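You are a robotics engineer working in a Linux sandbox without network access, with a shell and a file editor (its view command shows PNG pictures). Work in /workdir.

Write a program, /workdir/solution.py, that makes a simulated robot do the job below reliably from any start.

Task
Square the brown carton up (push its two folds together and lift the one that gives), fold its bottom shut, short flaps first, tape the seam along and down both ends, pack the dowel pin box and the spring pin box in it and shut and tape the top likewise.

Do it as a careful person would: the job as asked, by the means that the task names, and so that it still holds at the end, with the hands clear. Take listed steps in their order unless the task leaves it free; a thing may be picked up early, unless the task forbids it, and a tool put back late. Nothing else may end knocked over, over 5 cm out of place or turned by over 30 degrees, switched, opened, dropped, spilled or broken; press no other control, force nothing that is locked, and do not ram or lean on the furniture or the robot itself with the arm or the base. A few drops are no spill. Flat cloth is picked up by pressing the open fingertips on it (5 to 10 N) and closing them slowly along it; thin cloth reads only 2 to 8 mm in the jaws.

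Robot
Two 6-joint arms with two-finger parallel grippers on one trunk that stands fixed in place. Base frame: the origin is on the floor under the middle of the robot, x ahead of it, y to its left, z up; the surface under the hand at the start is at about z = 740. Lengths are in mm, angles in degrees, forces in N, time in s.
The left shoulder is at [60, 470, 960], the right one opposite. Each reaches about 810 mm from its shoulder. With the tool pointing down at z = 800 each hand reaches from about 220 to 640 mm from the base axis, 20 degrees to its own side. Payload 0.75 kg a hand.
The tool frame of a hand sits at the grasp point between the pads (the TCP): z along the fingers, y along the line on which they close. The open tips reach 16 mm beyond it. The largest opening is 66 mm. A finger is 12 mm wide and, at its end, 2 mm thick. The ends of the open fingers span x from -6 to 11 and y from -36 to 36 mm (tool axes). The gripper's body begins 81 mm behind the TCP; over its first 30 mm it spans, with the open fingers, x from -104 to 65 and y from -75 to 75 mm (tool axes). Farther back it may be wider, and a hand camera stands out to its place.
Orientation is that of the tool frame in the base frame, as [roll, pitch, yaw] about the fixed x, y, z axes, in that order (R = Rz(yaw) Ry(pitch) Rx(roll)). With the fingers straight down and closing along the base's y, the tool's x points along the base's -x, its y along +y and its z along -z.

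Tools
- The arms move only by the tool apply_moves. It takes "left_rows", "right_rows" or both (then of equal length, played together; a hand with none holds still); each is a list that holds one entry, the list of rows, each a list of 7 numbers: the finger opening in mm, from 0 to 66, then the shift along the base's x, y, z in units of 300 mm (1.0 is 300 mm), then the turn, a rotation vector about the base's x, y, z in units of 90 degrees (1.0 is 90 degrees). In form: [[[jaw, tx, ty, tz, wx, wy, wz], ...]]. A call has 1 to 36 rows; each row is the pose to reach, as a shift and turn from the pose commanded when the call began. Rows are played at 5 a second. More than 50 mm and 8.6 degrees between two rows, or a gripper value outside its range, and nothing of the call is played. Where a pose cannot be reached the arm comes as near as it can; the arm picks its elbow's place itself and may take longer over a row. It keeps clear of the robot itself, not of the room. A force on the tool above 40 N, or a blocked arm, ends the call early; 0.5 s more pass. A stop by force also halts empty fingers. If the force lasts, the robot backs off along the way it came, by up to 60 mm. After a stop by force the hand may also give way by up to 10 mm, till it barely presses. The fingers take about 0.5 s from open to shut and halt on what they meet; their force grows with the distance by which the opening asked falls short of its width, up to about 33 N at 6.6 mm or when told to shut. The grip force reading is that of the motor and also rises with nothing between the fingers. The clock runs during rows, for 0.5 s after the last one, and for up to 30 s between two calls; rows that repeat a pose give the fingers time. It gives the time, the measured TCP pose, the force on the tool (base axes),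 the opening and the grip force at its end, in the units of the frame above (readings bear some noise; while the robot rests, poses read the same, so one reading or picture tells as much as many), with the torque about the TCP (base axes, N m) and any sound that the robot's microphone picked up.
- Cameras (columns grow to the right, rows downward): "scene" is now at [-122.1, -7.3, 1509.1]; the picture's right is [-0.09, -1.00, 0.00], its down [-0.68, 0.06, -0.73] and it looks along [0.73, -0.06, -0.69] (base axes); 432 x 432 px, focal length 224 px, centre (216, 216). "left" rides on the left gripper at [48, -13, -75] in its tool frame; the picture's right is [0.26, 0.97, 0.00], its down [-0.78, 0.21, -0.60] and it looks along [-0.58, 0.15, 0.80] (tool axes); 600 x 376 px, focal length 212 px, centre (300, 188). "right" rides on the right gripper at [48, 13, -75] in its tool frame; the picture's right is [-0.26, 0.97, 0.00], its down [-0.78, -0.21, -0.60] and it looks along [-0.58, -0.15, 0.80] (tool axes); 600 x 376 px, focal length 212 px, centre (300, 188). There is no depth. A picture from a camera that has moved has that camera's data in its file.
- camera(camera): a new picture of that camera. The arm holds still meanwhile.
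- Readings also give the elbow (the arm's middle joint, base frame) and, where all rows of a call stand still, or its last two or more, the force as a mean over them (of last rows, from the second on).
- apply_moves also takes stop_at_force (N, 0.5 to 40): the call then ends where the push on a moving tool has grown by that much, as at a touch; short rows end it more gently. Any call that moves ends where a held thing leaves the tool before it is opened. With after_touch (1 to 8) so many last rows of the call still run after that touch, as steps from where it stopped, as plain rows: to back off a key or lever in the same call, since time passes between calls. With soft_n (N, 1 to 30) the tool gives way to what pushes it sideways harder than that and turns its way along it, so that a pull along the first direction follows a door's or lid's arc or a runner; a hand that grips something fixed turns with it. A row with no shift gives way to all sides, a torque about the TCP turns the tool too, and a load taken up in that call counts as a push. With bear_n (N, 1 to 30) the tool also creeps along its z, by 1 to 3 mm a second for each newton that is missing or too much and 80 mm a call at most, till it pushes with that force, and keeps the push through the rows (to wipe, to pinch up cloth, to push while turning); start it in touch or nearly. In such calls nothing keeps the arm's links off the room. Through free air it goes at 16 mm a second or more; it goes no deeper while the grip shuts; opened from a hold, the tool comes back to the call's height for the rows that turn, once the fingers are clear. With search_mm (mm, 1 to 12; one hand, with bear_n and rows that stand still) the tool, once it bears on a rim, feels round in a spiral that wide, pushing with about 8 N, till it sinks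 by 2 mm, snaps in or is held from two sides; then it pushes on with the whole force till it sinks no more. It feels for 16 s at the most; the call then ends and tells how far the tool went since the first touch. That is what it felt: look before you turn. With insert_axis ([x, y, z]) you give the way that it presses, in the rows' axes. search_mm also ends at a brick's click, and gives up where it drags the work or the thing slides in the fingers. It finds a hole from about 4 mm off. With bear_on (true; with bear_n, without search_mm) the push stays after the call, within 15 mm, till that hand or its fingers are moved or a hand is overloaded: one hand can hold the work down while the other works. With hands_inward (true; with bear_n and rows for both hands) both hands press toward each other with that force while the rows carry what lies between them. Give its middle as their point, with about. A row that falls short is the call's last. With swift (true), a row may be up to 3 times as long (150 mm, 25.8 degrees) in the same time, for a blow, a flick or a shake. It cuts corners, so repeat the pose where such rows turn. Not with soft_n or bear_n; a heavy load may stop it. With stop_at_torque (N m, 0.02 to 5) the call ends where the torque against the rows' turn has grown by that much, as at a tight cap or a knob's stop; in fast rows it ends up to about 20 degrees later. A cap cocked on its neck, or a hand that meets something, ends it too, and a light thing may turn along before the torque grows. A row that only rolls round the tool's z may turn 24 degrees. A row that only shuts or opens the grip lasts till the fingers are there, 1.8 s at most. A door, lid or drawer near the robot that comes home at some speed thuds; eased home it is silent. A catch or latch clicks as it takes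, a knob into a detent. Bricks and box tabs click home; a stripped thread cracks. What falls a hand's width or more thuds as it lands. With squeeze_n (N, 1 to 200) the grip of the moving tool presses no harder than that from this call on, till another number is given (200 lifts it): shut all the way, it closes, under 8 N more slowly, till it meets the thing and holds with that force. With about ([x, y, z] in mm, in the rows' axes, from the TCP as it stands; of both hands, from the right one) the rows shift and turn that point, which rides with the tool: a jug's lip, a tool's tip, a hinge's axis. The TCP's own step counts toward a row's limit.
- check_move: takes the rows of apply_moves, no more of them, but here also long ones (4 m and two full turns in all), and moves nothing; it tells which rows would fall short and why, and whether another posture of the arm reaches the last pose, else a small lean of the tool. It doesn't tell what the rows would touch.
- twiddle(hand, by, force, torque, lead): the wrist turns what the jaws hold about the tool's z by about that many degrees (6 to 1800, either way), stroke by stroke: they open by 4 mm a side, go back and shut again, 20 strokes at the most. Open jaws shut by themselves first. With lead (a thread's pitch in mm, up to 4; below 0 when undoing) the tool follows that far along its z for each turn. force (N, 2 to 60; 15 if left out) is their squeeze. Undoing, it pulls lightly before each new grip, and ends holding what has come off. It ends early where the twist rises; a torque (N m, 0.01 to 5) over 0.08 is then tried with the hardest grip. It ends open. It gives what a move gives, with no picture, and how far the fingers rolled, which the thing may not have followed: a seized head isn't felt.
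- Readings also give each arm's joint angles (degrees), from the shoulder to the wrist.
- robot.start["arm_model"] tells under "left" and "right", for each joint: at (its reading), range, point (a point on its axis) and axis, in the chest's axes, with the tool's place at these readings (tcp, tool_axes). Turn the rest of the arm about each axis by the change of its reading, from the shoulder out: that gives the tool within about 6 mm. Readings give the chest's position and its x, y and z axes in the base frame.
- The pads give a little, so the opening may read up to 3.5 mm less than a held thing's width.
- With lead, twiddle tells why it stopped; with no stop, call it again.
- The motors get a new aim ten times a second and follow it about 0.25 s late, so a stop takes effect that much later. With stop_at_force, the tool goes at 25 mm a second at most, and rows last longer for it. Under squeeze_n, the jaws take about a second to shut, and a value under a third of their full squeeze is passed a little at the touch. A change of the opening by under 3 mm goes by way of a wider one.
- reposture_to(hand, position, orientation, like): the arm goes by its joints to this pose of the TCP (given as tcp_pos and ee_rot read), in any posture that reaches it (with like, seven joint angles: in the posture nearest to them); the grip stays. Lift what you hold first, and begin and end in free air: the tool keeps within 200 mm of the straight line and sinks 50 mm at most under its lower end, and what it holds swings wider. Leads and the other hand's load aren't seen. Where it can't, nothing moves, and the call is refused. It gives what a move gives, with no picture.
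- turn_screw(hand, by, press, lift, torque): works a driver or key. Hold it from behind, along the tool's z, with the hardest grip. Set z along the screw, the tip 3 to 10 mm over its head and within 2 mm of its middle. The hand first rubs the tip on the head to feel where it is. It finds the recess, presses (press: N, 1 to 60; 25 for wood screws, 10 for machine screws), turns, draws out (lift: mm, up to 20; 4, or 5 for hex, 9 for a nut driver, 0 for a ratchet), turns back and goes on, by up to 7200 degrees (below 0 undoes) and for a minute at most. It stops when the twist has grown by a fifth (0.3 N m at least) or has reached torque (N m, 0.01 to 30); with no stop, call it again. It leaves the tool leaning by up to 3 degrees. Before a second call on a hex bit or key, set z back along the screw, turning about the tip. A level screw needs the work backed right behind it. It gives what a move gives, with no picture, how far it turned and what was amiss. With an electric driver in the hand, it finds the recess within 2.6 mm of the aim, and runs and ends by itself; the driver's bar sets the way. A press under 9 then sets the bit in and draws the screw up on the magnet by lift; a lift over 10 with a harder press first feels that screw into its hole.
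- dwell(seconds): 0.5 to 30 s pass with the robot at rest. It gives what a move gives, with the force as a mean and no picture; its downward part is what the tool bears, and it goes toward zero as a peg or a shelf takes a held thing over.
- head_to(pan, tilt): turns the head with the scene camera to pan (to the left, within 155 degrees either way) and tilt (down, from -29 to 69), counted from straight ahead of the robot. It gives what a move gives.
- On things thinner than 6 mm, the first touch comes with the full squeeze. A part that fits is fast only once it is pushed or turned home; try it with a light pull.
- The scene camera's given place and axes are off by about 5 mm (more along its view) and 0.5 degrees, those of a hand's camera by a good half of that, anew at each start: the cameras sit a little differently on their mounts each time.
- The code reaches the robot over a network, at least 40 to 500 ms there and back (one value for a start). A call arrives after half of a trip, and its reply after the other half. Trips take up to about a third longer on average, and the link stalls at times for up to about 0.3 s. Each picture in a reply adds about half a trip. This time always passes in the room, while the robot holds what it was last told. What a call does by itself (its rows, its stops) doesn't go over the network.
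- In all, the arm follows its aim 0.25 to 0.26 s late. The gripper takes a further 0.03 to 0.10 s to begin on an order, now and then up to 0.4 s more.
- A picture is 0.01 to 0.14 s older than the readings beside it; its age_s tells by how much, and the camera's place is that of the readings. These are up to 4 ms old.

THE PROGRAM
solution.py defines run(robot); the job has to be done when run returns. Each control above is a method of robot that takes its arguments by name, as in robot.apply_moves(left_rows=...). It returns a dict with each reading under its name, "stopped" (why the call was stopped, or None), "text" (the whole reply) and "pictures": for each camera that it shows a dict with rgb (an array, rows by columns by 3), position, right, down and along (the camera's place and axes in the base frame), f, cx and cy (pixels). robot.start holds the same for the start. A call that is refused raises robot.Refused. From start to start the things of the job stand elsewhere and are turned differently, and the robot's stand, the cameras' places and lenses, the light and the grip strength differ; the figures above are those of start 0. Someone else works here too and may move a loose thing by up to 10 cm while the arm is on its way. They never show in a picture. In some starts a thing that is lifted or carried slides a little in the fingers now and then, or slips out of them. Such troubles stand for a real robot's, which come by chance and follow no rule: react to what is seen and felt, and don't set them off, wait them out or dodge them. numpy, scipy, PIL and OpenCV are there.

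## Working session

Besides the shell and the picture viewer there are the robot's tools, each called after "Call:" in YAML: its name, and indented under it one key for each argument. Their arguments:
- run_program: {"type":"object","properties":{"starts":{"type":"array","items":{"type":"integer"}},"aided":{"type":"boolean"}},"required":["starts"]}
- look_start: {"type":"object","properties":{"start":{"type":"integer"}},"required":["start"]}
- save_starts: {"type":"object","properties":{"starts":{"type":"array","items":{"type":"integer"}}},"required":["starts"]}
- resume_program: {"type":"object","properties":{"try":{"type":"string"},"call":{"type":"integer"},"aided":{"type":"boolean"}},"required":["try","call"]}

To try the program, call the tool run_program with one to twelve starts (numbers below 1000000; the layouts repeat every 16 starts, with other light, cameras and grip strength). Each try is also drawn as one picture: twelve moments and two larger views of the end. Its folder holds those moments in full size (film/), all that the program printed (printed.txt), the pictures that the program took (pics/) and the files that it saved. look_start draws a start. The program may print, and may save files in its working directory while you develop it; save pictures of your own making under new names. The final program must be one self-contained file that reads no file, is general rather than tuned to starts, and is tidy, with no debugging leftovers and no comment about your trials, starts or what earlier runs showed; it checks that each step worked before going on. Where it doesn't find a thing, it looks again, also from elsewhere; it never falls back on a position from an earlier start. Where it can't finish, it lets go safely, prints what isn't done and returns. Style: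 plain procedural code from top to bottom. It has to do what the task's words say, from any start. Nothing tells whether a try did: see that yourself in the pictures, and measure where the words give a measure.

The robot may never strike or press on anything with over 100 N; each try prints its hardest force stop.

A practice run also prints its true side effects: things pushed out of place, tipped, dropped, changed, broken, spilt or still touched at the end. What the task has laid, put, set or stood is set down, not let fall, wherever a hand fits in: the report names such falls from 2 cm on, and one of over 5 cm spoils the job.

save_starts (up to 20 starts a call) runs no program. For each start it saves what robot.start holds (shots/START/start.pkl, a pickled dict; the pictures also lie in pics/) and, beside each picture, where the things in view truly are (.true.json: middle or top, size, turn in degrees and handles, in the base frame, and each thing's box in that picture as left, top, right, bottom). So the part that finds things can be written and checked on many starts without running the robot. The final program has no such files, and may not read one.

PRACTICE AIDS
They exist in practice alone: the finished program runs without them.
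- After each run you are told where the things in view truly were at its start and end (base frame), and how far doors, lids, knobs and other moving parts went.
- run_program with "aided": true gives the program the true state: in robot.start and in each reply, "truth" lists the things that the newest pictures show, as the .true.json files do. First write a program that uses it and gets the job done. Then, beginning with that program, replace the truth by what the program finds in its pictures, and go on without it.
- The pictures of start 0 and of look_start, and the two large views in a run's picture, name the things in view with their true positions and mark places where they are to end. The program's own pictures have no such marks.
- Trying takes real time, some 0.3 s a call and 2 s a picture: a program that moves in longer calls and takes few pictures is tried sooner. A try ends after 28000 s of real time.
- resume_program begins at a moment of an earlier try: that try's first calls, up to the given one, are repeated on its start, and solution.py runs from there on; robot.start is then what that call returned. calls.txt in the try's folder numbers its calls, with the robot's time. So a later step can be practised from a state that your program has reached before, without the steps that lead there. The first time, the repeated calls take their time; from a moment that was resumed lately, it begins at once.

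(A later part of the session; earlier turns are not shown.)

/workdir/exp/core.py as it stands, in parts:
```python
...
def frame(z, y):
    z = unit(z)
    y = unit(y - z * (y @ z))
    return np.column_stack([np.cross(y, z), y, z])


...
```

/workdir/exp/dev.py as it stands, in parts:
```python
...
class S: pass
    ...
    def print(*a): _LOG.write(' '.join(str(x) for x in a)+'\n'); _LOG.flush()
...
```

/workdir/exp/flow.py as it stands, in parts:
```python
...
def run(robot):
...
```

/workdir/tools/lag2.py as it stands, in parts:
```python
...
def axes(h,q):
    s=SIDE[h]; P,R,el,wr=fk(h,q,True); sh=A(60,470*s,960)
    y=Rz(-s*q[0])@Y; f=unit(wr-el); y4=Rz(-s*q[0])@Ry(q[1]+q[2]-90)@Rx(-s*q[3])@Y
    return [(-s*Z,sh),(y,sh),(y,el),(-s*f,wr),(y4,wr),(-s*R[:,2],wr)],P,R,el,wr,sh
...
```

```bash
cd /workdir; cat > tools/final.sh <<'EOF'
#!/bin/bash
# build the tidy final
cd /workdir
cat exp/head.py exp/core.py exp/job.py exp/see.py exp/flow.py | grep -v '#d$' > solution.py
python -m py_compile solution.py
python - <<'PY'
import ast,re
src=open('/workdir/solution.py').read()
t=ast.parse(src)
names=set()
for n in t.body:
    if isinstance(n,(ast.FunctionDef,ast.ClassDef)): names.add(n.name)
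    elif isinstance(n,ast.Assign):
        for x in n.targets:
            for y in ast.walk(x):
                if isinstance(y,ast.Name): names.add(y.id)
    elif isinstance(n,(ast.Import,ast.ImportFrom)):
        for a in n.names: names.add(a.asname or a.name)
used={}
for n in ast.walk(t):
    if isinstance(n,ast.Name) and isinstance(n.ctx,ast.Load): used[n.id]=used.get(n.id,0)+1
print('unused',[n for n in names if n not in used and n!='run'])
import builtins
loc=set()
for n in ast.walk(t):
    if isinstance(n,ast.Name) and isinstance(n.ctx,ast.Store): loc.add(n.id)
    if isinstance(n,ast.arg): loc.add(n.arg)
    if isinstance(n,ast.FunctionDef): loc.add(n.name)
    if isinstance(n,ast.ExceptHandler) and n.name: loc.add(n.name)
print('undefined',[n for n in used if n not in loc and n not in names and not hasattr(builtins,n)])
for f in ast.walk(t):
    if isinstance(f,ast.FunctionDef):
        st={y.id for y in ast.walk(f) if isinstance(y,ast.Name) and isinstance(y.ctx,ast.Store)}|{a.arg for a in f.args.args}
        ld={y.id for y in ast.walk(f) if isinstance(y,ast.Name) and isinstance(y.ctx,ast.Load)}
        u=st-ld-{'_','attempt'}
        if u: print(f.name,u)
print(len(src.splitlines()),'lines; longest',max(map(len,src.splitlines())))
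PY
EOF
chmod +x tools/final.sh
cat > exp/head.py <<'EOF'
"""Square a flat carton up, shut and tape its bottom, pack two boxes in it, and shut and tape its top.

Lengths are in mm and angles in degrees, in the base frame. A pose is a position and a matrix of axes.
The file goes from the arms' motion over the hands' work and the pictures to the steps of the job, which run() does in order.
"""
EOF
tools/final.sh; cat exp/dev.py exp/dev2.py exp/steps.py | head -200; cat tools/s3.sh
```

```text
unused []
undefined []
2043 lines; longest 143
import pickle, os, copy
np.set_printoptions(precision=1, suppress=True, linewidth=200)
class S: pass
_LOG=open('log.txt','w') if __name__!='offline' else None
if _LOG:
    def print(*a): _LOG.write(' '.join(str(x) for x in a)+'\n'); _LOG.flush()
V={}
def I(v): return '('+','.join(str(int(round(x))) for x in v)+')'
def upd(r):
    if 'truth' in r:
        new={t['name'].replace('brown carton ',''):t for t in r['truth']}; anyc=any('carton' in t['name'] for t in new.values())
        S.truth={**{k:t for k,t in S.truth.items() if not(anyc and 'carton' in t['name'])},**new}
def mark(): S.hist[S.call]=copy.deepcopy((arms,V,{k:v for k,v in state.items() if k not in('robot','reading')}))
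_call=call; _play=play
def call(name,**a):
    r=_call(name,**a); S.call+=1; upd(r); mark()
    S.reads[S.call]=dict({k:v for k,v in r.items() if k not in('pictures','truth','text')},truth=S.truth)
    odd=[f'{k}: {v}' for k,v in r.items() if not k.startswith(('left_','right_','left joints','right joints','chest','head','time','truth','pictures','text','stop','taken'))]
    if odd: print('   '+' '.join(o[:110] for o in odd if 'stops so far' not in o).replace('heard: ','~'))
    if name=='camera':
        c=a['camera']; P=r['pictures'][c]; tag=getattr(S,'tag',None) or __import__('sys')._getframe(2).f_code.co_name; S.tag=None
        S.rec.append(dict(tag=tag,cam=c,pic=P,call=S.call,truth=S.truth,zero={h:arms[h]['zero'] for h in HANDS},load=arms['left']['load'],shift=state['picture shift'],last={k:v for k,v in state['reading'].items() if k not in('pictures','truth','text')}))
    if r.get('stopped'): print(f'   [{S.call}] STOP',r['stopped'][:90])
    return r
def play(*a,**k):
    ok=_play(*a,**k); mark(); return ok
def pic(c,tag=None):
    S.tag=tag; return look(c)
def st(tag='',hands=HANDS):
    s=f"[{S.call}] {tag}:"
    for h in hands:
        p,R=pose_of(h); o=float(reading(h,'opening'))
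        s+=f" {h[0].upper()} {I(p)} d{I(p-goal_of(h)[0])} F{I(reading(h,'force'))}"+(f" o{o}" if abs(o-arms[h]['jaw'])>1 else '')
    print(s)
def cart():
    T=S.truth; th=[T[n]['now'] if n!='back wall' else 180-T[n]['now'] for n in('left wall','right wall','back wall') if n in T]
    th=np.mean(th) if th else 90; d=vec(-cos(th),sin(th),0); n=vec(sin(th),cos(th),0)
    L0,R0=vec(100,0,0),vec(-100,0,0)
    W={'front':vec(0,-1.75,0),'right':R0+70*d-1.75*n,'left':L0+70*d+1.75*n,'back':140*d+vec(0,1.75,0)}
    P={'right':R0,'back':R0+140*d,'left':L0+140*d}; M=[];O=[]
    for w,c in W.items():
        k='brown carton' if w=='front' else w+' wall'
        if k in T:
            M.append(c);O.append(T[k]['centre'])
            if w in P: M.append(P[w]);O.append(T[k]['pivot'])
        for e,s in(('top',1),('bottom',-1)):
            k=f'{w} {e} flap'
            if k in T: M.append(c+Z*s*(50.5 if w in('front','back') else 46.5));O.append(T[k]['pivot'])
    if len(M)<3 or np.linalg.matrix_rank(np.array(M)-np.mean(M,0),tol=1)<2:
        t=T['brown carton']; a=heading(t['yaw']+180); p=vec(*t['centre']); print('     (front wall only)',t)
        up=0 if p[2]<760 else 1 if p[2]<830 else -1
        c=up*Z if up else np.cross(a,Z); R=np.column_stack([a,np.cross(c,a),c]); return p+71.75*R[:,1]*(1 if up==0 else V.get('fs',1)),R,th
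    M=np.array(M);O=np.array(O,float)
    R=Rotation.align_vectors(O-O.mean(0),M-M.mean(0))[0].as_matrix()
    return O.mean(0)+R@(70*d-M.mean(0)),R,th
def cs(tag=''):
    try: p,R,th=cart()
    except Exception: print('     no carton'); return
    fl=' '.join(''.join(w[0] for w in n.split()[:2])+f"={t['now']:.0f}" for n,t in sorted(S.truth.items()) if 'flap' in n and abs(t['now'])>1.5)
    print(f'     {tag} C{I(p)} a{I(100*R[:,0])} c{I(100*R[:,2])} th{th:.0f} {fl}')
def tr(*names):
    print('      ',' '.join(f"{n[-7:]}:"+I(t.get('centre',t.get('top')))+''.join(f" {k}{t[k]:.0f}" for k in('yaw','tilt') if k in t) for n,t in S.truth.items() if n in names))
def run(robot):
    S.hist={}; S.reads={}; S.call=0; S.rec=[]; S.truth={}
    state['robot']=robot; state['reading']=robot.start; upd(robot.start)
    if RESUME:
        S.call=RESUME[1]; f=f'/workdir/{RESUME[0]}/state.pkl'
        if os.path.exists(f): S.hist=pickle.load(open(f,'rb'))
    saved=S.hist.get(S.call)
    if 'left_tcp_pos' not in robot.start: call('dwell',seconds=0.5)
    if saved and len(saved)>=2:
        if len(saved)>2: state.update(saved[2])
        for h in HANDS: arms[h].update(saved[0][h])
        V.update(saved[1])
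    else:
        for h in HANDS:
            adopt(h); arms[h]['jaw']=float(np.clip(reading(h,'opening'),0,66))
    try: main()
    except Exception:
        import traceback; print('EXC',' | '.join(f'{f.name}:{f.line[:60]}' for f in traceback.extract_tb(__import__('sys').exc_info()[2])[-3:]),traceback.format_exc().splitlines()[-1])
    finally:
        mark(); pickle.dump(S.rec,open('rec.pkl','wb')); pickle.dump(S.hist,open('state.pkl','wb')); pickle.dump(S.reads,open('reads.pkl','wb'))
FIT=[0,0]

def gtruth():
    g=S.truth.get('red tape gun'); return g and f" C{I(g['centre'])} H{I(g['handles'][0])} y{g['yaw']:.0f} t{g['tilt']}" or ''
def stage(k,name):
    if V.get('stage',0)>k or k>STOP: return False
    V['stage']=k; mark(); print(f'== {k} {name} @{S.call}'); return True
def safe(f):
    def g(*a,**k):
        try: return f(*a,**k)
        except Exception as e: return ''
    return g
def where():
    import traceback; print('    at',' '.join(f'{f.name}:{f.lineno}' for f in traceback.extract_tb(__import__('sys').exc_info()[2])[1:-1]),'call',S.call)
@safe
def vs_truth(g):
    p,R,th=cart(); a=R[:,0]; fl=' '.join(''.join(w[0] for w in n.split()[:2])+f"={t['now']:.0f}" for n,t in sorted(S.truth.items()) if 'flap' in n and abs(t['now'])>1.5 and (t['pivot'][2]>p[2]+20))
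    return f'| e{I([*(g[:2]-p[:2]),wrap(g[2]-bearing(a),180)])} z{p[2]:.0f} th{th:.0f} {fl}'
@safe
def gun_vs_truth(g):
    t=true_gun(); return 'e'+I([*(g[0]-t[0])[:2],wrap(course_of(g)-course_of(t))])
@safe
def box_vs_truth(n,b):
    t=true_box(n.split()[0]); return 'e'+I([*(b[0]-t[0])[:2],wrap(course_of(b)-course_of(t),180)]) if b else 'true'+I(t[0])
@safe
def boxes_in():
    c=true_stance(); return [I((true_box(n)[0]-c[0])@c[1][:,:2])+str(S.truth[n+' pin box']['centre'][2]) for n in('dowel','spring')]
hang_true=safe(hang_true); gs=safe(gs); dbg_carry=safe(dbg_carry)
_look=look
def look(camera='scene'):
    S.tag=getattr(S,'tag',None) or __import__('sys')._getframe(1).f_code.co_name
    if S.tag=='search': S.tag=__import__('sys')._getframe(2).f_code.co_name
    v=_look(camera); S.rec[-1]['stage']=V.get('stage')
    if S.truth and S.rec[-1]['tag'] not in('check_unmoved','calibrate'): call('dwell',seconds=.5); S.rec[-1]['truth']=S.truth
    return v
def mark(): S.hist[S.call]=copy.deepcopy((arms,V,{k:v for k,v in state.items() if k not in('robot','reading')},{k:v for k,v in known.items() if k!='view'},places))
def begin(robot):
    upd(robot.start)
    if RESUME:
        S.call=RESUME[1]; S.hist=pickle.load(open(f'/workdir/{RESUME[0]}/state.pkl','rb')); saved=copy.deepcopy(S.hist[S.call])
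        for h in HANDS: arms[h].update(saved[0][h]); arms[h]['load']=arms[h]['load'] if arms[h]['load'][0] else NO_LOAD
        V.update(saved[1]); state.update(saved[2]); known.update(saved[3]); places.update(saved[4])
_run=run
def run(robot):
    S.hist={}; S.reads={}; S.call=0; S.rec=[]; S.truth={}
    if 'left_tcp_pos' not in robot.start: robot.start=robot.dwell(seconds=.5)
    try: _run(robot)
    except Exception:
        import traceback; print('EXC',' | '.join(f'{f.name}:{f.line[:60]}' for f in traceback.extract_tb(__import__('sys').exc_info()[2])[-3:]),traceback.format_exc().splitlines()[-1])
    finally:
        mark(); pickle.dump(S.rec,open('rec.pkl','wb')); pickle.dump(S.hist,open('state.pkl','wb')); pickle.dump(S.reads,open('reads.pkl','wb'))
def cam_axes(h):
    s=SIDE[h]; C=np.array([[0.26*s,0.97,0],[-0.78,0.21*s,-0.60],[-0.58,0.15*s,0.80]]).T
    U,_,W=np.linalg.svd(C); return vec(48,-13*s,-75),U@W
def viewpose(h,eye,target,down,up=25):
    c,C=cam_axes(h); W=frame(target-eye,down)@rx(-up); R=W@C.T
    return eye-R@c,R

def best_view(h,eye,tg,up=22):
    d=unit(tg-eye); e=unit(np.cross(d,[0.3,0.2,1]))
    return max((viewpose(h,eye,tg,turn(d,k)@e,up) for k in range(0,360,15)),key=lambda P:min(room(h,[P]),25)+0.3*min(P[0][2]-820,40))
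def gun_true():
    g=S.truth.get('red tape gun')
    if not g or 'handles' not in g: return None
    C=np.array(g['centre'],float); H=np.array(g['handles'][0],float); gy=-pose_of('left')[1][:,1]
    gx=unit(C-H-20*gy); G0=np.column_stack([gx,unit(gy-gx*(gx@gy)),unit(np.cross(gx,gy))])
    f=lambda w:(lambda G:np.r_[G@vec(93,20,0)-(C-H),(np.degrees(np.arccos(G[2,2]))-g['tilt'])*2,5*(G[:,1]-gy)])(matrix(w)@G0)
    G=matrix(least_squares(f,np.zeros(3)).x)@G0
    return H+G@vec(236,-26,0),G
def true_pose():
    p,R,th=cart(); R=R if R[0,0]+R[1,0]>0 else R@rz(180)
    return p,R
def true_stance():
    p,R=true_pose(); return stance(p[0],p[1],bearing(R[:,0]),int(round(R[2,2])))
def true_flat():
    t=S.truth['inside']; R=rz(t['yaw']+90); return vec(*t['top'][:2],750)+R@vec(45,-70,0),R
def wall(): return cart()[2]
def gs(carton,tag,hold):
    r=gun_true(); p,R=felt('left'); t=carton[1][:,0]; A=np.array([t,np.cross(Z,t),Z]); c=cart()[0]+TOP*Z
    ro,G=r
    print(f"[{S.call}] {tag} felt{I(A@(p+R@hold[0]-carton[0]-TOP*Z))} true{I(A@(ro-c))} al{np.degrees(np.arctan2(-G[2,0],-G[:,0]@t)):.0f} gz{I(np.degrees([G[:,2]@t,G[2,2]]))}")
def true_gun():
    g=S.truth['red tape gun']; R=rz(g['yaw']-2); return vec(*g['handles'][0]),R
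def true_box(n):
    t=S.truth[n+' pin box']; return vec(*t['centre'][:2],BOX_TOP),rz(t['yaw'])
def look0(tag=None):
    pic('scene',tag); call('dwell',seconds=.5); cs('@'+(tag or ''))

def dbg_carry(k,pose,n):
    p,R,th=cart(); R=R if R[:,0]@pose[1][:,0]>0 else R@rz(180); a=pose[1][:,0]
    F=(reading('left','force')-reading('right','force'))@a/2
    S.line=(S.line if k else '   ')+f" [{k} F{F:.0f} g{(tip_of('left')-tip_of('right'))@a:.0f} th{th:.0f} w{I(np.degrees(rotvec(R@pose[1].T)))}]"*(k%3==0 or k==n-1)
    if k==n-1 or (tip_of('left')-tip_of('right'))@a<190: print(S.line,I(p-pose[0]))

def hang_true():
    ro,G=gun_true(); p,R=felt('left'); return I(R.T@(ro-p))+I(np.degrees(rotvec(R.T@G@GUN_HOLD[1].T)))
def see_hold():
    ro,G=gun_true(); p,R=felt('left'); print('   hold',hang_true()); return R.T@(ro-p),R.T@G

def see_ends():
    c=true_stance(); t=c[1][:,0]; top=c[0]+TOP*Z
    for h,k in(('left',1),('right',-1)):
        P=best_view(h,top+k*t*215+Z*(45 if k>0 else 75)+(k<0)*np.cross(t,Z)*60,top+k*t*100-Z*25)
        try:
            come_over({h:P}); move(**{h:P}); pic(h,'end'); park(h)
        except Trouble as e: print(e)
#!/bin/bash
# s3.sh RUNPREFIX: troubles and doubtful readings
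cd /workdir
for d in runs/$1*; do echo "## $(basename $d) $(grep '^==' $d/log.txt | tail -1 | cut -d' ' -f2) $(grep -E 'Not done|is packed' $d/log.txt | cut -c1-13) $(awk '/^==/{s=$2} (s==4||s==13)&&/left the tool/{next} /Trouble|While|EXC|STOP|NARROW|   at |news|   cal |thud|crack/{print s ":" $0} /   tape /{print s ":T",$(NF-4),$(NF-2),$NF} /   in /{print s ":" $0}' $d/log.txt | sed -E 's/Trouble while [^:]*:/!/; s/stopped in row [0-9]+ \((.)[a-z]* hand\): the force.*/F\1/; s/stopped in row [0-9]+ \((.)[a-z]* hand\): the held.*/slip\1/; s/:[0-9]{3,4}//g; s/ (move|play|sweep):?//g; s/STOP//; s/\.0//g; s/[\x27]//g; s/ +/ /g' | cut -c1-90 | tr '\n' ';' | cut -c1-${2:-700})"; done
```

Call:
run_program:
  starts: [280,281,282,283,284,285,286,287]

```text
start 280: the program ran to its end; ended at 1202 s after 667 calls; force stops 0; side effects: none; picture: runs/102_start280/film.png
truly, at the start (base frame, mm): dowel pin box middle [594.0, 82.0, 757.0], turned -163.0 degrees; brown carton inside top [328.0, -14.0, 813.0], turned -80.0 degrees; spring pin box middle [585.0, -167.0, 757.0], turned -99.0 degrees; brown carton back bottom flap middle [312.0, -159.0, 751.0], turned to 0.0 degrees (shut 90.0, open 0.0); brown carton back wall middle [397.0, -144.0, 751.0], turned to 178.0 degrees (shut 90.0, open 0.0); brown carton front bottom flap middle [287.0, -22.0, 742.0], turned to 0.0 degrees (shut 90.0, open 0.0); brown carton back top flap middle [482.0, -128.0, 751.0], turned to 0.0 degrees (shut 90.0, open 0.0); brown carton left bottom flap middle [286.0, 9.0, 748.0], turned to 0.0 degrees (shut 90.0, open 0.0); brown carton left wall middle [367.0, 23.0, 748.0], turned to 2.0 degrees (shut 90.0, open 0.0); brown carton left top flap middle [448.0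, 38.0, 748.0], turned to 0.0 degrees (shut 90.0, open 0.0)
truly, at the end (base frame, mm): brown carton middle [384.0, -40.0, 792.0], turned -130.0 degrees; brown carton left top flap middle [370.0, 54.0, 839.0], turned to 90.0 degrees (shut 90.0, open 0.0); brown carton back top flap middle [297.0, 25.0, 843.0], turned to 90.0 degrees (shut 90.0, open 0.0); brown carton right top flap middle [283.0, -46.0, 838.0], turned to 92.2 degrees (shut 90.0, open 0.0); brown carton front top flap middle [356.0, -17.0, 843.0], turned to 90.4 degrees (shut 90.0, open 0.0); brown carton left wall middle [392.0, 82.0, 792.0], turned to 87.2 degrees (shut 90.0, open 0.0); brown carton right wall middle [261.0, -74.0, 792.0], turned to 87.2 degrees (shut 90.0, open 0.0); brown carton back wall middle [269.0, 48.0, 792.0], turned to 92.8 degrees (shut 90.0, open 0.0); red tape gun middle [449.0, 244.0, 769.0], turned 2.0 degrees
truly, parts that move: brown carton back bottom flap turns from 90 (shut) to 0 (open) degrees: 0 at the start, -6.4 to 90.4 on the way, 90 at the end; brown carton back wall turns from 90 (shut) to 0 (open) degrees: 178 at the start, 45 to 178 on the way, 92.8 at the end; brown carton front bottom flap turns from 90 (shut) to 0 (open) degrees: 0 at the start, 0 to 90.6 on the way, 90 at the end; brown carton back top flap turns from 90 (shut) to 0 (open) degrees: 0 at the start, -115.4 to 90.4 on the way, 90 at the end; brown carton left bottom flap turns from 90 (shut) to 0 (open) degrees: 0 at the start, 0 to 164.8 on the way, 89.7 at the end; brown carton left wall turns from 90 (shut) to 0 (open) degrees: 2 at the start, 2 to 135 on the way, 87.2 at the end; brown carton left top flap turns from 90 (shut) to 0 (open) degrees: 0 at the start, -37.9 to 144.2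 on the way, 90 at the end; brown carton right bottom flap turns from 90 (shut) to 0 (open) degrees: 0.1 at the start, 0.1 to 161.1 on the way, 89.7 at the end
The carton is packed, shut and taped.

start 281: the program ran to its end; ended at 1166 s after 633 calls; force stops 0; side effects: none; picture: runs/102_start281/film.png
truly, at the start (base frame, mm): dowel pin box middle [655.0, 101.0, 757.0], turned -58.0 degrees; brown carton inside top [383.0, 110.0, 813.0], turned -103.0 degrees; spring pin box middle [597.0, -150.0, 757.0], turned -152.0 degrees; red tape gun middle [465.0, 339.0, 769.0], turned 2.0 degrees; brown carton left bottom flap middle [353.0, 147.0, 748.0], turned to 0.0 degrees (shut 90.0, open 0.0); brown carton left wall middle [433.0, 129.0, 748.0], turned to 2.0 degrees (shut 90.0, open 0.0); brown carton front bottom flap middle [342.0, 119.0, 742.0], turned to 0.0 degrees (shut 90.0, open 0.0); brown carton left top flap middle [514.0, 111.0, 748.0], turned to 0.0 degrees (shut 90.0, open 0.0); bronze bush middle [552.0, -832.0, 757.0], turned 90.0 degrees; brown carton front top flap middle [511.0, 81.0, 742.0], turned to 0.0 degrees (shut 90.0, open 0.0); feed unit base middle [612.0, -690.0, 803.0], turned -90.0 degrees; feed roller middle [552.0, -492.0, 759.0], turned 90.0 degrees; feed roller middle [552.0, -888.0, 759.0], turned 90.0 degrees; short sleeve middle [612.0, -548.0, 763.0], turned 90.0 degrees; short sleeve middle [612.0, -832.0, 763.0], turned 90.0 degrees; brown carton back bottom flap middle [312.0, -18.0, 751.0], turned to 0.0 degrees (shut 90.0, open 0.0)
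truly, at the end (base frame, mm): brown carton middle [375.0, -42.0, 792.0], turned -137.0 degrees; brown carton left top flap middle [374.0, 52.0, 839.0], turned to 90.5 degrees (shut 90.0, open 0.0); brown carton back top flap middle [298.0, 33.0, 843.0], turned to 90.1 degrees (shut 90.0, open 0.0); brown carton front top flap middle [351.0, -16.0, 843.0], turned to 90.4 degrees (shut 90.0, open 0.0); brown carton right top flap middle [275.0, -35.0, 836.0], turned to 94.5 degrees (shut 90.0, open 0.0); brown carton left wall middle [399.0, 78.0, 792.0], turned to 87.3 degrees (shut 90.0, open 0.0); brown carton back wall middle [273.0, 59.0, 792.0], turned to 92.7 degrees (shut 90.0, open 0.0); brown carton right wall middle [249.0, -61.0, 792.0], turned to 87.3 degrees (shut 90.0, open 0.0); red tape gun middle [472.0, 344.0, 769.0], turned -2.0 degrees
truly, parts that move: brown carton left bottom flap turns from 90 (shut) to 0 (open) degrees: 0 at the start, 0 to 164.5 on the way, 89.7 at the end; brown carton left wall turns from 90 (shut) to 0 (open) degrees: 2 at the start, 2 to 135 on the way, 87.3 at the end; brown carton front bottom flap turns from 90 (shut) to 0 (open) degrees: 0 at the start, 0 to 90.5 on the way, 90 at the end; brown carton left top flap turns from 90 (shut) to 0 (open) degrees: 0 at the start, -39.2 to 144.2 on the way, 90.5 at the end; brown carton front top flap turns from 90 (shut) to 0 (open) degrees: 0 at the start, -36.5 to 90.4 on the way, 90.4 at the end; brown carton back bottom flap turns from 90 (shut) to 0 (open) degrees: 0 at the start, -6.7 to 90.5 on the way, 90 at the end; brown carton back wall turns from 90 (shut) to 0 (open) degrees: 178 at the start, 45 to 178 on the way, 92.7 at the end; brown carton back top flap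 turns from 90 (shut) to 0 (open) degrees: 0 at the start, -103.2 to 90.5 on the way, 90.1 at the end
The carton is packed, shut and taped.

start 282: the program ran to its end; ended at 1287 s after 621 calls; force stops 0; side effects: none; picture: runs/102_start282/film.png
truly, at the start (base frame, mm): brown carton middle [385.0, 67.0, 742.0], turned -79.0 degrees; dowel pin box middle [638.0, 197.0, 757.0], turned 149.0 degrees; brown carton inside top [341.0, 59.0, 813.0], turned -79.0 degrees; spring pin box middle [631.0, 62.0, 757.0], turned -71.0 degrees; red tape gun middle [430.0, 336.0, 769.0], turned 0.0 degrees; brown carton back bottom flap middle [327.0, -87.0, 751.0], turned to 0.0 degrees (shut 90.0, open 0.0); brown carton back wall middle [411.0, -70.0, 751.0], turned to 178.0 degrees (shut 90.0, open 0.0); brown carton back top flap middle [496.0, -54.0, 751.0], turned to 0.0 degrees (shut 90.0, open 0.0); brown carton front bottom flap middle [300.0, 51.0, 742.0], turned to 0.0 degrees (shut 90.0, open 0.0); brown carton left bottom flap middle [298.0, 81.0, 748.0], turned to 0.0 degrees (shut 90.0, open 0.0); brown carton left wall middle [379.0, 97.0, 748.0], turned to 2.0 degrees (shut 90.0, open 0.0); brown carton left top flap middle [460.0, 112.0, 748.0], turned to 0.0 degrees (shut 90.0, open 0.0); brown carton front top flap middle [470.0, 84.0, 742.0], turned to 0.0 degrees (shut 90.0, open 0.0)
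truly, at the end (base frame, mm): brown carton middle [390.0, -52.0, 792.0], turned -136.0 degrees; brown carton left top flap middle [387.0, 43.0, 837.0], turned to 93.8 degrees (shut 90.0, open 0.0); brown carton back top flap middle [311.0, 22.0, 843.0], turned to 90.0 degrees (shut 90.0, open 0.0); brown carton front top flap middle [366.0, -26.0, 843.0], turned to 90.5 degrees (shut 90.0, open 0.0); brown carton right top flap middle [290.0, -47.0, 836.0], turned to 94.3 degrees (shut 90.0, open 0.0); brown carton left wall middle [412.0, 69.0, 792.0], turned to 87.4 degrees (shut 90.0, open 0.0); brown carton back wall middle [287.0, 48.0, 792.0], turned to 92.6 degrees (shut 90.0, open 0.0); brown carton right wall middle [265.0, -72.0, 792.0], turned to 87.4 degrees (shut 90.0, open 0.0); red tape gun middle [434.0, 340.0, 769.0], turned -1.0 degrees
truly, parts that move: brown carton back bottom flap turns from 90 (shut) to 0 (open) degrees: 0 at the start, -6.3 to 90.5 on the way, 90 at the end; brown carton back wall turns from 90 (shut) to 0 (open) degrees: 178 at the start, 45 to 178 on the way, 92.6 at the end; brown carton back top flap turns from 90 (shut) to 0 (open) degrees: 0 at the start, -97 to 90.5 on the way, 90 at the end; brown carton front bottom flap turns from 90 (shut) to 0 (open) degrees: 0 at the start, 0 to 90.5 on the way, 90 at the end; brown carton left bottom flap turns from 90 (shut) to 0 (open) degrees: 0 at the start, 0 to 165.4 on the way, 89.7 at the end; brown carton left wall turns from 90 (shut) to 0 (open) degrees: 2 at the start, 2 to 135 on the way, 87.4 at the end; brown carton left top flap turns from 90 (shut) to 0 (open) degrees: 0 at the start, -38.8 to 160.6 on the way, 93.8 at the end; brown carton front top flap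 turns from 90 (shut) to 0 (open) degrees: 0 at the start, -35.1 to 90.5 on the way, 90.5 at the end
The carton is packed, shut and taped.

start 283: the program ran to its end; ended at 1399 s after 674 calls; force stops 0; side effects: none; picture: runs/102_start283/film.png
truly, at the start (base frame, mm): brown carton middle [399.0, 108.0, 742.0], turned -91.0 degrees; dowel pin box middle [597.0, 185.0, 757.0], turned 27.0 degrees; brown carton inside top [355.0, 109.0, 813.0], turned -91.0 degrees; spring pin box middle [570.0, -1.0, 757.0], turned -54.0 degrees; bronze bush middle [502.0, -732.0, 757.0], turned 90.0 degrees; red tape gun middle [422.0, 395.0, 769.0], turned 4.0 degrees; feed roller middle [502.0, -788.0, 759.0], turned 90.0 degrees; short sleeve middle [562.0, -732.0, 763.0], turned 90.0 degrees; feed unit base middle [562.0, -590.0, 803.0], turned -90.0 degrees; feed roller middle [562.0, -788.0, 759.0], turned 90.0 degrees; brown carton left wall middle [400.0, 138.0, 748.0], turned to 2.0 degrees (shut 90.0, open 0.0); brown carton left bottom flap middle [317.0, 140.0, 748.0], turned to 0.0 degrees (shut 90.0, open 0.0); toothed pulley middle [622.0, -732.0, 755.0], turned 90.0 degrees; brown carton left top flap middle [482.0, 137.0, 748.0], turned to 0.0 degrees (shut 90.0, open 0.0); kitting board middle [592.0, -788.0, 756.0], turned -90.0 degrees; short sleeve middle [562.0, -448.0, 763.0], turned 90.0 degrees
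truly, at the end (base frame, mm): brown carton middle [381.0, -34.0, 792.0], turned -133.0 degrees; brown carton left top flap middle [372.0, 60.0, 836.0], turned to 94.3 degrees (shut 90.0, open 0.0); brown carton right top flap middle [281.0, -35.0, 838.0], turned to 91.4 degrees (shut 90.0, open 0.0); brown carton back top flap middle [298.0, 35.0, 843.0], turned to 90.0 degrees (shut 90.0, open 0.0); brown carton front top flap middle [355.0, -10.0, 843.0], turned to 90.5 degrees (shut 90.0, open 0.0); brown carton left wall middle [395.0, 88.0, 792.0], turned to 87.8 degrees (shut 90.0, open 0.0); brown carton right wall middle [258.0, -63.0, 792.0], turned to 87.8 degrees (shut 90.0, open 0.0); brown carton back wall middle [272.0, 59.0, 792.0], turned to 92.2 degrees (shut 90.0, open 0.0)
truly, parts that move: brown carton left wall turns from 90 (shut) to 0 (open) degrees: 2 at the start, 2 to 135 on the way, 87.8 at the end; brown carton left bottom flap turns from 90 (shut) to 0 (open) degrees: 0 at the start, 0 to 159.9 on the way, 89.7 at the end; brown carton left top flap turns from 90 (shut) to 0 (open) degrees: 0 at the start, -39 to 162.3 on the way, 94.3 at the end; brown carton front top flap turns from 90 (shut) to 0 (open) degrees: 0 at the start, -35.7 to 90.5 on the way, 90.5 at the end; brown carton front bottom flap turns from 90 (shut) to 0 (open) degrees: 0 at the start, 0 to 90.5 on the way, 90 at the end; brown carton back wall turns from 90 (shut) to 0 (open) degrees: 178 at the start, 45 to 178 on the way, 92.2 at the end; brown carton back bottom flap turns from 90 (shut) to 0 (open) degrees: 0 at the start, -6.7 to 90.5 on the way, 90 at the end; brown carton back top flap turns from 90 (shut) to 0 (open) degrees: 0 at the start, -107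 to 90.4 on the way, 90 at the end
The carton is packed, shut and taped.

start 284: the program ran to its end; ended at 1399 s after 774 calls; force stops 0; side effects: none; picture: runs/102_start284/film.png
truly, at the start (base frame, mm): dowel pin box middle [608.0, 69.0, 757.0], turned 130.0 degrees; brown carton inside top [316.0, 210.0, 813.0], turned -72.0 degrees; spring pin box middle [575.0, 235.0, 757.0], turned 94.0 degrees; brown carton left wall middle [349.0, 253.0, 748.0], turned to 2.0 degrees (shut 90.0, open 0.0); bronze bush middle [502.0, -732.0, 757.0], turned 90.0 degrees; feed unit base middle [562.0, -590.0, 803.0], turned -90.0 degrees; bronze bush middle [502.0, -448.0, 757.0], turned 90.0 degrees; brown carton left bottom flap middle [271.0, 227.0, 748.0], turned to 0.0 degrees (shut 90.0, open 0.0); brown carton left top flap middle [428.0, 278.0, 748.0], turned to 0.0 degrees (shut 90.0, open 0.0); red tape gun middle [415.0, 439.0, 769.0], turned 2.0 degrees; brown carton front bottom flap middle [277.0, 197.0, 742.0], turned to 0.0 degrees (shut 90.0, open 0.0); short sleeve middle [562.0, -732.0, 763.0], turned 90.0 degrees; short sleeve middle [562.0, -448.0, 763.0], turned 90.0 degrees; brown carton front top flap middle [441.0, 251.0, 742.0], turned to 0.0 degrees (shut 90.0, open 0.0); feed roller middle [502.0, -788.0, 759.0], turned 90.0 degrees; feed roller middle [502.0, -392.0, 759.0], turned 90.0 degrees
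truly, at the end (base frame, mm): brown carton middle [384.0, -28.0, 792.0], turned -129.0 degrees; brown carton left top flap middle [369.0, 66.0, 837.0], turned to 93.4 degrees (shut 90.0, open 0.0); brown carton right top flap middle [283.0, -35.0, 838.0], turned to 91.5 degrees (shut 90.0, open 0.0); brown carton back top flap middle [296.0, 36.0, 843.0], turned to 90.0 degrees (shut 90.0, open 0.0); brown carton front top flap middle [356.0, -5.0, 843.0], turned to 90.4 degrees (shut 90.0, open 0.0); brown carton left wall middle [391.0, 94.0, 792.0], turned to 87.3 degrees (shut 90.0, open 0.0); brown carton right wall middle [262.0, -63.0, 792.0], turned to 87.3 degrees (shut 90.0, open 0.0); brown carton back wall middle [269.0, 58.0, 792.0], turned to 92.7 degrees (shut 90.0, open 0.0)
truly, parts that move: brown carton left wall turns from 90 (shut) to 0 (open) degrees: 2 at the start, 2 to 134.7 on the way, 87.3 at the end; brown carton left bottom flap turns from 90 (shut) to 0 (open) degrees: 0 at the start, 0 to 161.7 on the way, 89.7 at the end; brown carton left top flap turns from 90 (shut) to 0 (open) degrees: 0 at the start, -35.4 to 159 on the way, 93.4 at the end; brown carton front bottom flap turns from 90 (shut) to 0 (open) degrees: 0 at the start, 0 to 90.4 on the way, 90 at the end; brown carton front top flap turns from 90 (shut) to 0 (open) degrees: 0 at the start, -34.2 to 90.4 on the way, 90.4 at the end; brown carton back top flap turns from 90 (shut) to 0 (open) degrees: 0 at the start, -97.1 to 90.4 on the way, 90 at the end; brown carton back wall turns from 90 (shut) to 0 (open) degrees: 178 at the start, 45.3 to 178 on the way, 92.7 at the end; brown carton back bottom flap turns from 90 (shut) to 0 (open) degrees: 0 at the start,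 -5.2 to 90.4 on the way, 90 at the end
Trouble while taping the bottom: the tape does not hold the flaps
The carton is packed, shut and taped.

start 285: the program ran to its end; ended at 1192 s after 662 calls; force stops 0; side effects: none; picture: runs/102_start285/film.png
truly, at the start (base frame, mm): dowel pin box middle [599.0, 84.0, 757.0], turned -143.0 degrees; brown carton inside top [295.0, 67.0, 813.0], turned -102.0 degrees; spring pin box middle [577.0, -148.0, 757.0], turned 90.0 degrees; brown carton left wall middle [345.0, 87.0, 748.0], turned to 2.0 degrees (shut 90.0, open 0.0); brown carton left top flap middle [425.0, 70.0, 748.0], turned to 0.0 degrees (shut 90.0, open 0.0); brown carton back top flap middle [395.0, -97.0, 751.0], turned to 0.0 degrees (shut 90.0, open 0.0); red tape gun middle [425.0, 292.0, 769.0], turned 2.0 degrees; brown carton left bottom flap middle [264.0, 104.0, 748.0], turned to 0.0 degrees (shut 90.0, open 0.0); brown carton back wall middle [310.0, -79.0, 751.0], turned to 178.0 degrees (shut 90.0, open 0.0); brown carton front top flap middle [423.0, 40.0, 742.0], turned to 0.0 degrees (shut 90.0, open 0.0); brown carton front bottom flap middle [254.0, 75.0, 742.0], turned to 0.0 degrees (shut 90.0, open 0.0); brown carton back bottom flap middle [226.0, -62.0, 751.0], turned to 0.0 degrees (shut 90.0, open 0.0); bronze bush middle [502.0, -486.0, 757.0], turned 90.0 degrees; feed roller middle [502.0, -542.0, 759.0], turned 90.0 degrees
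truly, at the end (base frame, mm): brown carton middle [375.0, -45.0, 792.0], turned -136.0 degrees; brown carton left top flap middle [371.0, 50.0, 839.0], turned to 90.1 degrees (shut 90.0, open 0.0); brown carton back top flap middle [295.0, 29.0, 843.0], turned to 90.0 degrees (shut 90.0, open 0.0); brown carton front top flap middle [350.0, -19.0, 843.0], turned to 90.4 degrees (shut 90.0, open 0.0); brown carton right top flap middle [274.0, -40.0, 837.0], turned to 92.8 degrees (shut 90.0, open 0.0); brown carton left wall middle [396.0, 76.0, 792.0], turned to 87.3 degrees (shut 90.0, open 0.0); brown carton right wall middle [249.0, -66.0, 792.0], turned to 87.3 degrees (shut 90.0, open 0.0); brown carton back wall middle [270.0, 54.0, 792.0], turned to 92.7 degrees (shut 90.0, open 0.0); red tape gun middle [414.0, 299.0, 769.0], turned 2.0 degrees
truly, parts that move: brown carton left wall turns from 90 (shut) to 0 (open) degrees: 2 at the start, 2 to 135 on the way, 87.3 at the end; brown carton left top flap turns from 90 (shut) to 0 (open) degrees: 0 at the start, -34.5 to 163.4 on the way, 90.1 at the end; brown carton back top flap turns from 90 (shut) to 0 (open) degrees: 0 at the start, -95.1 to 90.4 on the way, 90 at the end; brown carton left bottom flap turns from 90 (shut) to 0 (open) degrees: 0 at the start, 0 to 172 on the way, 89.7 at the end; brown carton back wall turns from 90 (shut) to 0 (open) degrees: 178 at the start, 45 to 178 on the way, 92.7 at the end; brown carton front top flap turns from 90 (shut) to 0 (open) degrees: 0 at the start, -34.7 to 90.4 on the way, 90.4 at the end; brown carton front bottom flap turns from 90 (shut) to 0 (open) degrees: 0 at the start, 0 to 90.4 on the way, 90 at the end; brown carton back bottom flap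 turns from 90 (shut) to 0 (open) degrees: 0 at the start, -6.7 to 90.4 on the way, 90 at the end
The carton is packed, shut and taped.

start 286: the program ran to its end; ended at 1447 s after 666 calls; force stops 0; side effects: none; picture: runs/102_start286/film.png
truly, at the start (base frame, mm): dowel pin box middle [625.0, 68.0, 757.0], turned -4.0 degrees; brown carton inside top [361.0, 162.0, 813.0], turned -99.0 degrees; spring pin box middle [610.0, -81.0, 757.0], turned 18.0 degrees; brown carton left bottom flap middle [328.0, 197.0, 748.0], turned to 0.0 degrees (shut 90.0, open 0.0); brown carton left wall middle [410.0, 185.0, 748.0], turned to 2.0 degrees (shut 90.0, open 0.0); brown carton front bottom flap middle [320.0, 168.0, 742.0], turned to 0.0 degrees (shut 90.0, open 0.0); brown carton left top flap middle [491.0, 172.0, 748.0], turned to 0.0 degrees (shut 90.0, open 0.0); red tape gun middle [428.0, 344.0, 769.0], turned 1.0 degrees; brown carton front top flap middle [490.0, 142.0, 742.0], turned to 0.0 degrees (shut 90.0, open 0.0); brown carton back bottom flap middle [299.0, 29.0, 751.0], turned to 0.0 degrees (shut 90.0, open 0.0); brown carton back wall middle [384.0, 17.0, 751.0], turned to 178.0 degrees (shut 90.0, open 0.0); feed unit base middle [562.0, -690.0, 803.0], turned -90.0 degrees; bronze bush middle [502.0, -832.0, 757.0], turned 90.0 degrees; brown carton back top flap middle [470.0, 4.0, 751.0], turned to 0.0 degrees (shut 90.0, open 0.0); feed roller middle [502.0, -492.0, 759.0], turned 90.0 degrees; short sleeve middle [562.0, -832.0, 763.0], turned 90.0 degrees
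truly, at the end (base frame, mm): brown carton middle [375.0, -35.0, 792.0], turned -130.0 degrees; brown carton left top flap middle [362.0, 58.0, 837.0], turned to 93.0 degrees (shut 90.0, open 0.0); brown carton right top flap middle [274.0, -41.0, 837.0], turned to 92.8 degrees (shut 90.0, open 0.0); brown carton front top flap middle [348.0, -12.0, 843.0], turned to 90.4 degrees (shut 90.0, open 0.0); brown carton back top flap middle [288.0, 29.0, 843.0], turned to 90.0 degrees (shut 90.0, open 0.0); brown carton left wall middle [383.0, 87.0, 792.0], turned to 87.3 degrees (shut 90.0, open 0.0); brown carton right wall middle [253.0, -70.0, 792.0], turned to 87.3 degrees (shut 90.0, open 0.0); brown carton back wall middle [261.0, 52.0, 792.0], turned to 92.7 degrees (shut 90.0, open 0.0); red tape gun middle [434.0, 347.0, 769.0], turned -2.0 degrees
truly, parts that move: brown carton left bottom flap turns from 90 (shut) to 0 (open) degrees: 0 at the start, 0 to 172 on the way, 89.7 at the end; brown carton left wall turns from 90 (shut) to 0 (open) degrees: 2 at the start, 2 to 134.2 on the way, 87.3 at the end; brown carton front bottom flap turns from 90 (shut) to 0 (open) degrees: 0 at the start, 0 to 90.5 on the way, 90 at the end; brown carton left top flap turns from 90 (shut) to 0 (open) degrees: 0 at the start, -34.3 to 172 on the way, 93 at the end; brown carton front top flap turns from 90 (shut) to 0 (open) degrees: 0 at the start, -31.9 to 90.5 on the way, 90.4 at the end; brown carton back bottom flap turns from 90 (shut) to 0 (open) degrees: 0 at the start, -7.4 to 90.5 on the way, 90 at the end; brown carton back wall turns from 90 (shut) to 0 (open) degrees: 178 at the start, 45.8 to 178 on the way, 92.7 at the end; brown carton back top flap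 turns from 90 (shut) to 0 (open) degrees: 0 at the start, -97 to 90.4 on the way, 90 at the end
The carton is packed, shut and taped.

start 287: the program ran to its end; ended at 1255 s after 649 calls; force stops 0; side effects: none; picture: runs/102_start287/film.png
truly, at the start (base frame, mm): dowel pin box middle [588.0, 194.0, 757.0], turned -9.0 degrees; brown carton inside top [343.0, 121.0, 813.0], turned -56.0 degrees; spring pin box middle [557.0, -144.0, 757.0], turned 173.0 degrees; red tape gun middle [452.0, 336.0, 769.0], turned -1.0 degrees; brown carton left top flap middle [432.0, 217.0, 748.0], turned to 0.0 degrees (shut 90.0, open 0.0); brown carton front top flap middle [452.0, 194.0, 742.0], turned to 0.0 degrees (shut 90.0, open 0.0); brown carton left wall middle [363.0, 171.0, 748.0], turned to 2.0 degrees (shut 90.0, open 0.0); feed unit base middle [562.0, -690.0, 803.0], turned -90.0 degrees; short sleeve middle [562.0, -548.0, 763.0], turned 90.0 degrees; feed roller middle [562.0, -492.0, 759.0], turned 90.0 degrees; brown carton back top flap middle [530.0, 78.0, 751.0], turned to 0.0 degrees (shut 90.0, open 0.0); short sleeve middle [562.0, -832.0, 763.0], turned 90.0 degrees; brown carton left bottom flap middle [295.0, 125.0, 748.0], turned to 0.0 degrees (shut 90.0, open 0.0); feed roller middle [502.0, -888.0, 759.0], turned 90.0 degrees; toothed pulley middle [622.0, -548.0, 755.0], turned 90.0 degrees; brown carton front bottom flap middle [308.0, 98.0, 742.0], turned to 0.0 degrees (shut 90.0, open 0.0)
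truly, at the end (base frame, mm): brown carton middle [384.0, -54.0, 792.0], turned -136.0 degrees; brown carton left top flap middle [381.0, 41.0, 839.0], turned to 90.7 degrees (shut 90.0, open 0.0); brown carton right top flap middle [285.0, -50.0, 839.0], turned to 90.3 degrees (shut 90.0, open 0.0); brown carton front top flap middle [360.0, -29.0, 843.0], turned to 90.4 degrees (shut 90.0, open 0.0); brown carton back top flap middle [306.0, 20.0, 843.0], turned to 90.0 degrees (shut 90.0, open 0.0); brown carton left wall middle [406.0, 67.0, 792.0], turned to 88.0 degrees (shut 90.0, open 0.0); brown carton right wall middle [260.0, -76.0, 792.0], turned to 88.0 degrees (shut 90.0, open 0.0); brown carton back wall middle [281.0, 45.0, 792.0], turned to 92.0 degrees (shut 90.0, open 0.0); red tape gun middle [457.0, 343.0, 769.0], turned -1.0 degrees
truly, parts that move: brown carton left top flap turns from 90 (shut) to 0 (open) degrees: 0 at the start, -38.9 to 156.2 on the way, 90.7 at the end; brown carton front top flap turns from 90 (shut) to 0 (open) degrees: 0 at the start, -33.3 to 90.4 on the way, 90.4 at the end; brown carton left wall turns from 90 (shut) to 0 (open) degrees: 2 at the start, 2 to 135 on the way, 88 at the end; brown carton back top flap turns from 90 (shut) to 0 (open) degrees: 0 at the start, -97.6 to 90.4 on the way, 90 at the end; brown carton left bottom flap turns from 90 (shut) to 0 (open) degrees: 0 at the start, 0 to 158.9 on the way, 89.7 at the end; brown carton front bottom flap turns from 90 (shut) to 0 (open) degrees: 0 at the start, 0 to 90.4 on the way, 90 at the end; brown carton back wall turns from 90 (shut) to 0 (open) degrees: 178 at the start, 45 to 178 on the way, 92 at the end; brown carton back bottom flap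 turns from 90 (shut) to 0 (open) degrees: 0 at the start, -5.7 to 90.6 on the way, 90 at the end
The carton is packed, shut and taped.
```

View /workdir/runs/102_start284/film.png

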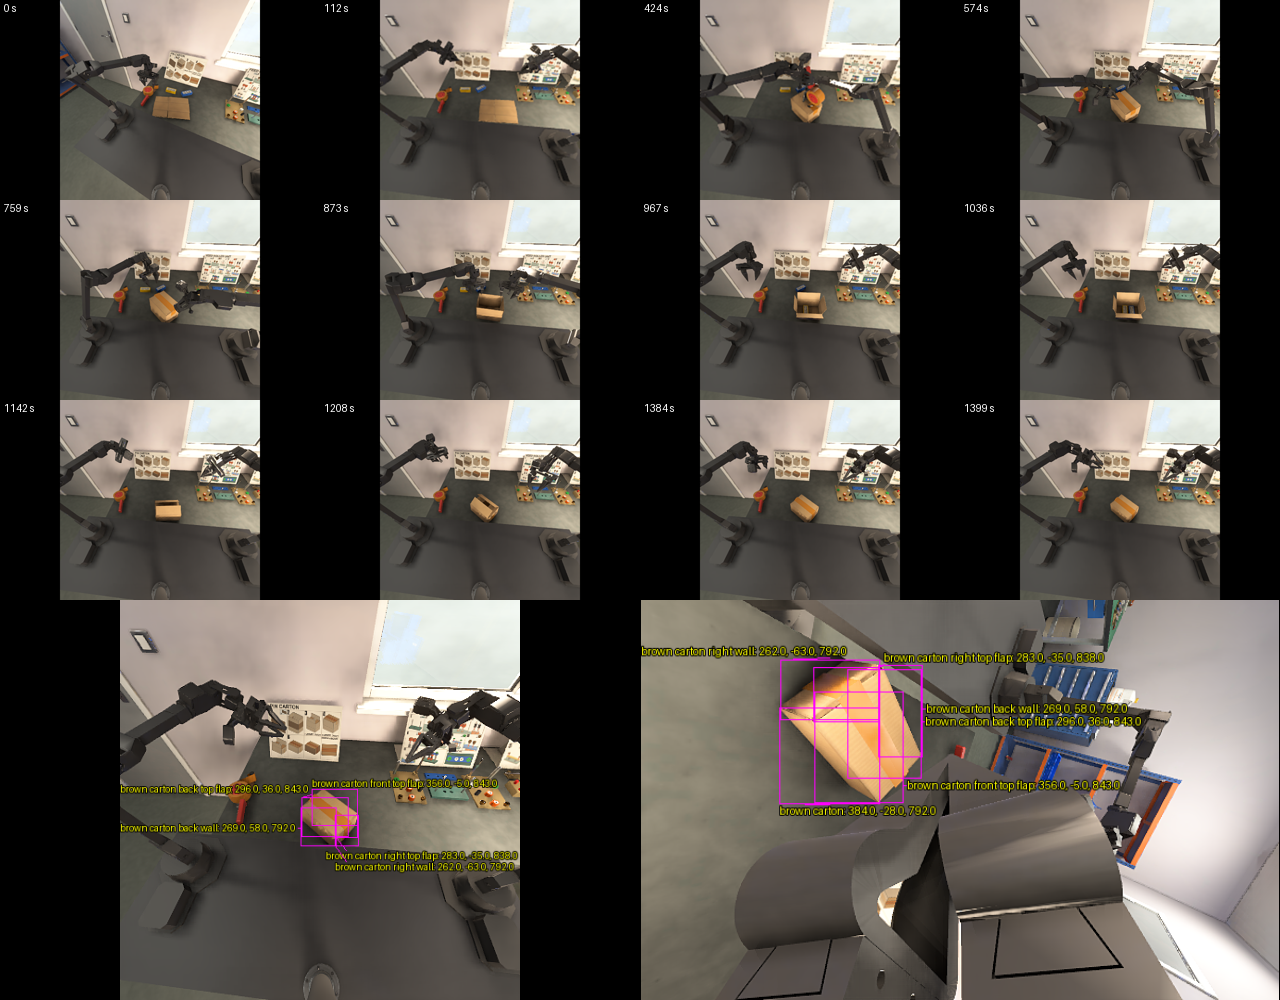

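```bash
cd /workdir; cp solution.py final_102.py; ls runs/102_start284 runs/102_start284/film; ls runs/102_start284/pics | wc -l; ls runs/102_start284/pics | tail -12; head -5 runs/102_start284/calls.txt | cut -c1-250; df -h /workdir | tail -1
```

```text
runs/102_start284:
calls.txt
film
film.png
pics
printed.txt
solution.py

runs/102_start284/film:
00_0s.png
01_112s.png
02_424s.png
03_574s.png
04_759s.png
05_873s.png
06_967s.png
07_1036s.png
08_1142s.png
09_1208s.png
10_1384s.png
11_1399s.png
184
751_scene.json
751_scene.png
753_scene.json
753_scene.png
804_scene.json
804_scene.png
805_scene.json
805_scene.png
810_left.json
810_left.png
813_scene.json
813_scene.png
1 1.3 s head_to
2 2.7 s apply_moves
3 4.1 s apply_moves
4 5.7 s apply_moves
5 6.4 s apply_moves
/dev/vda        252G  7.2G   74G   9% /
```

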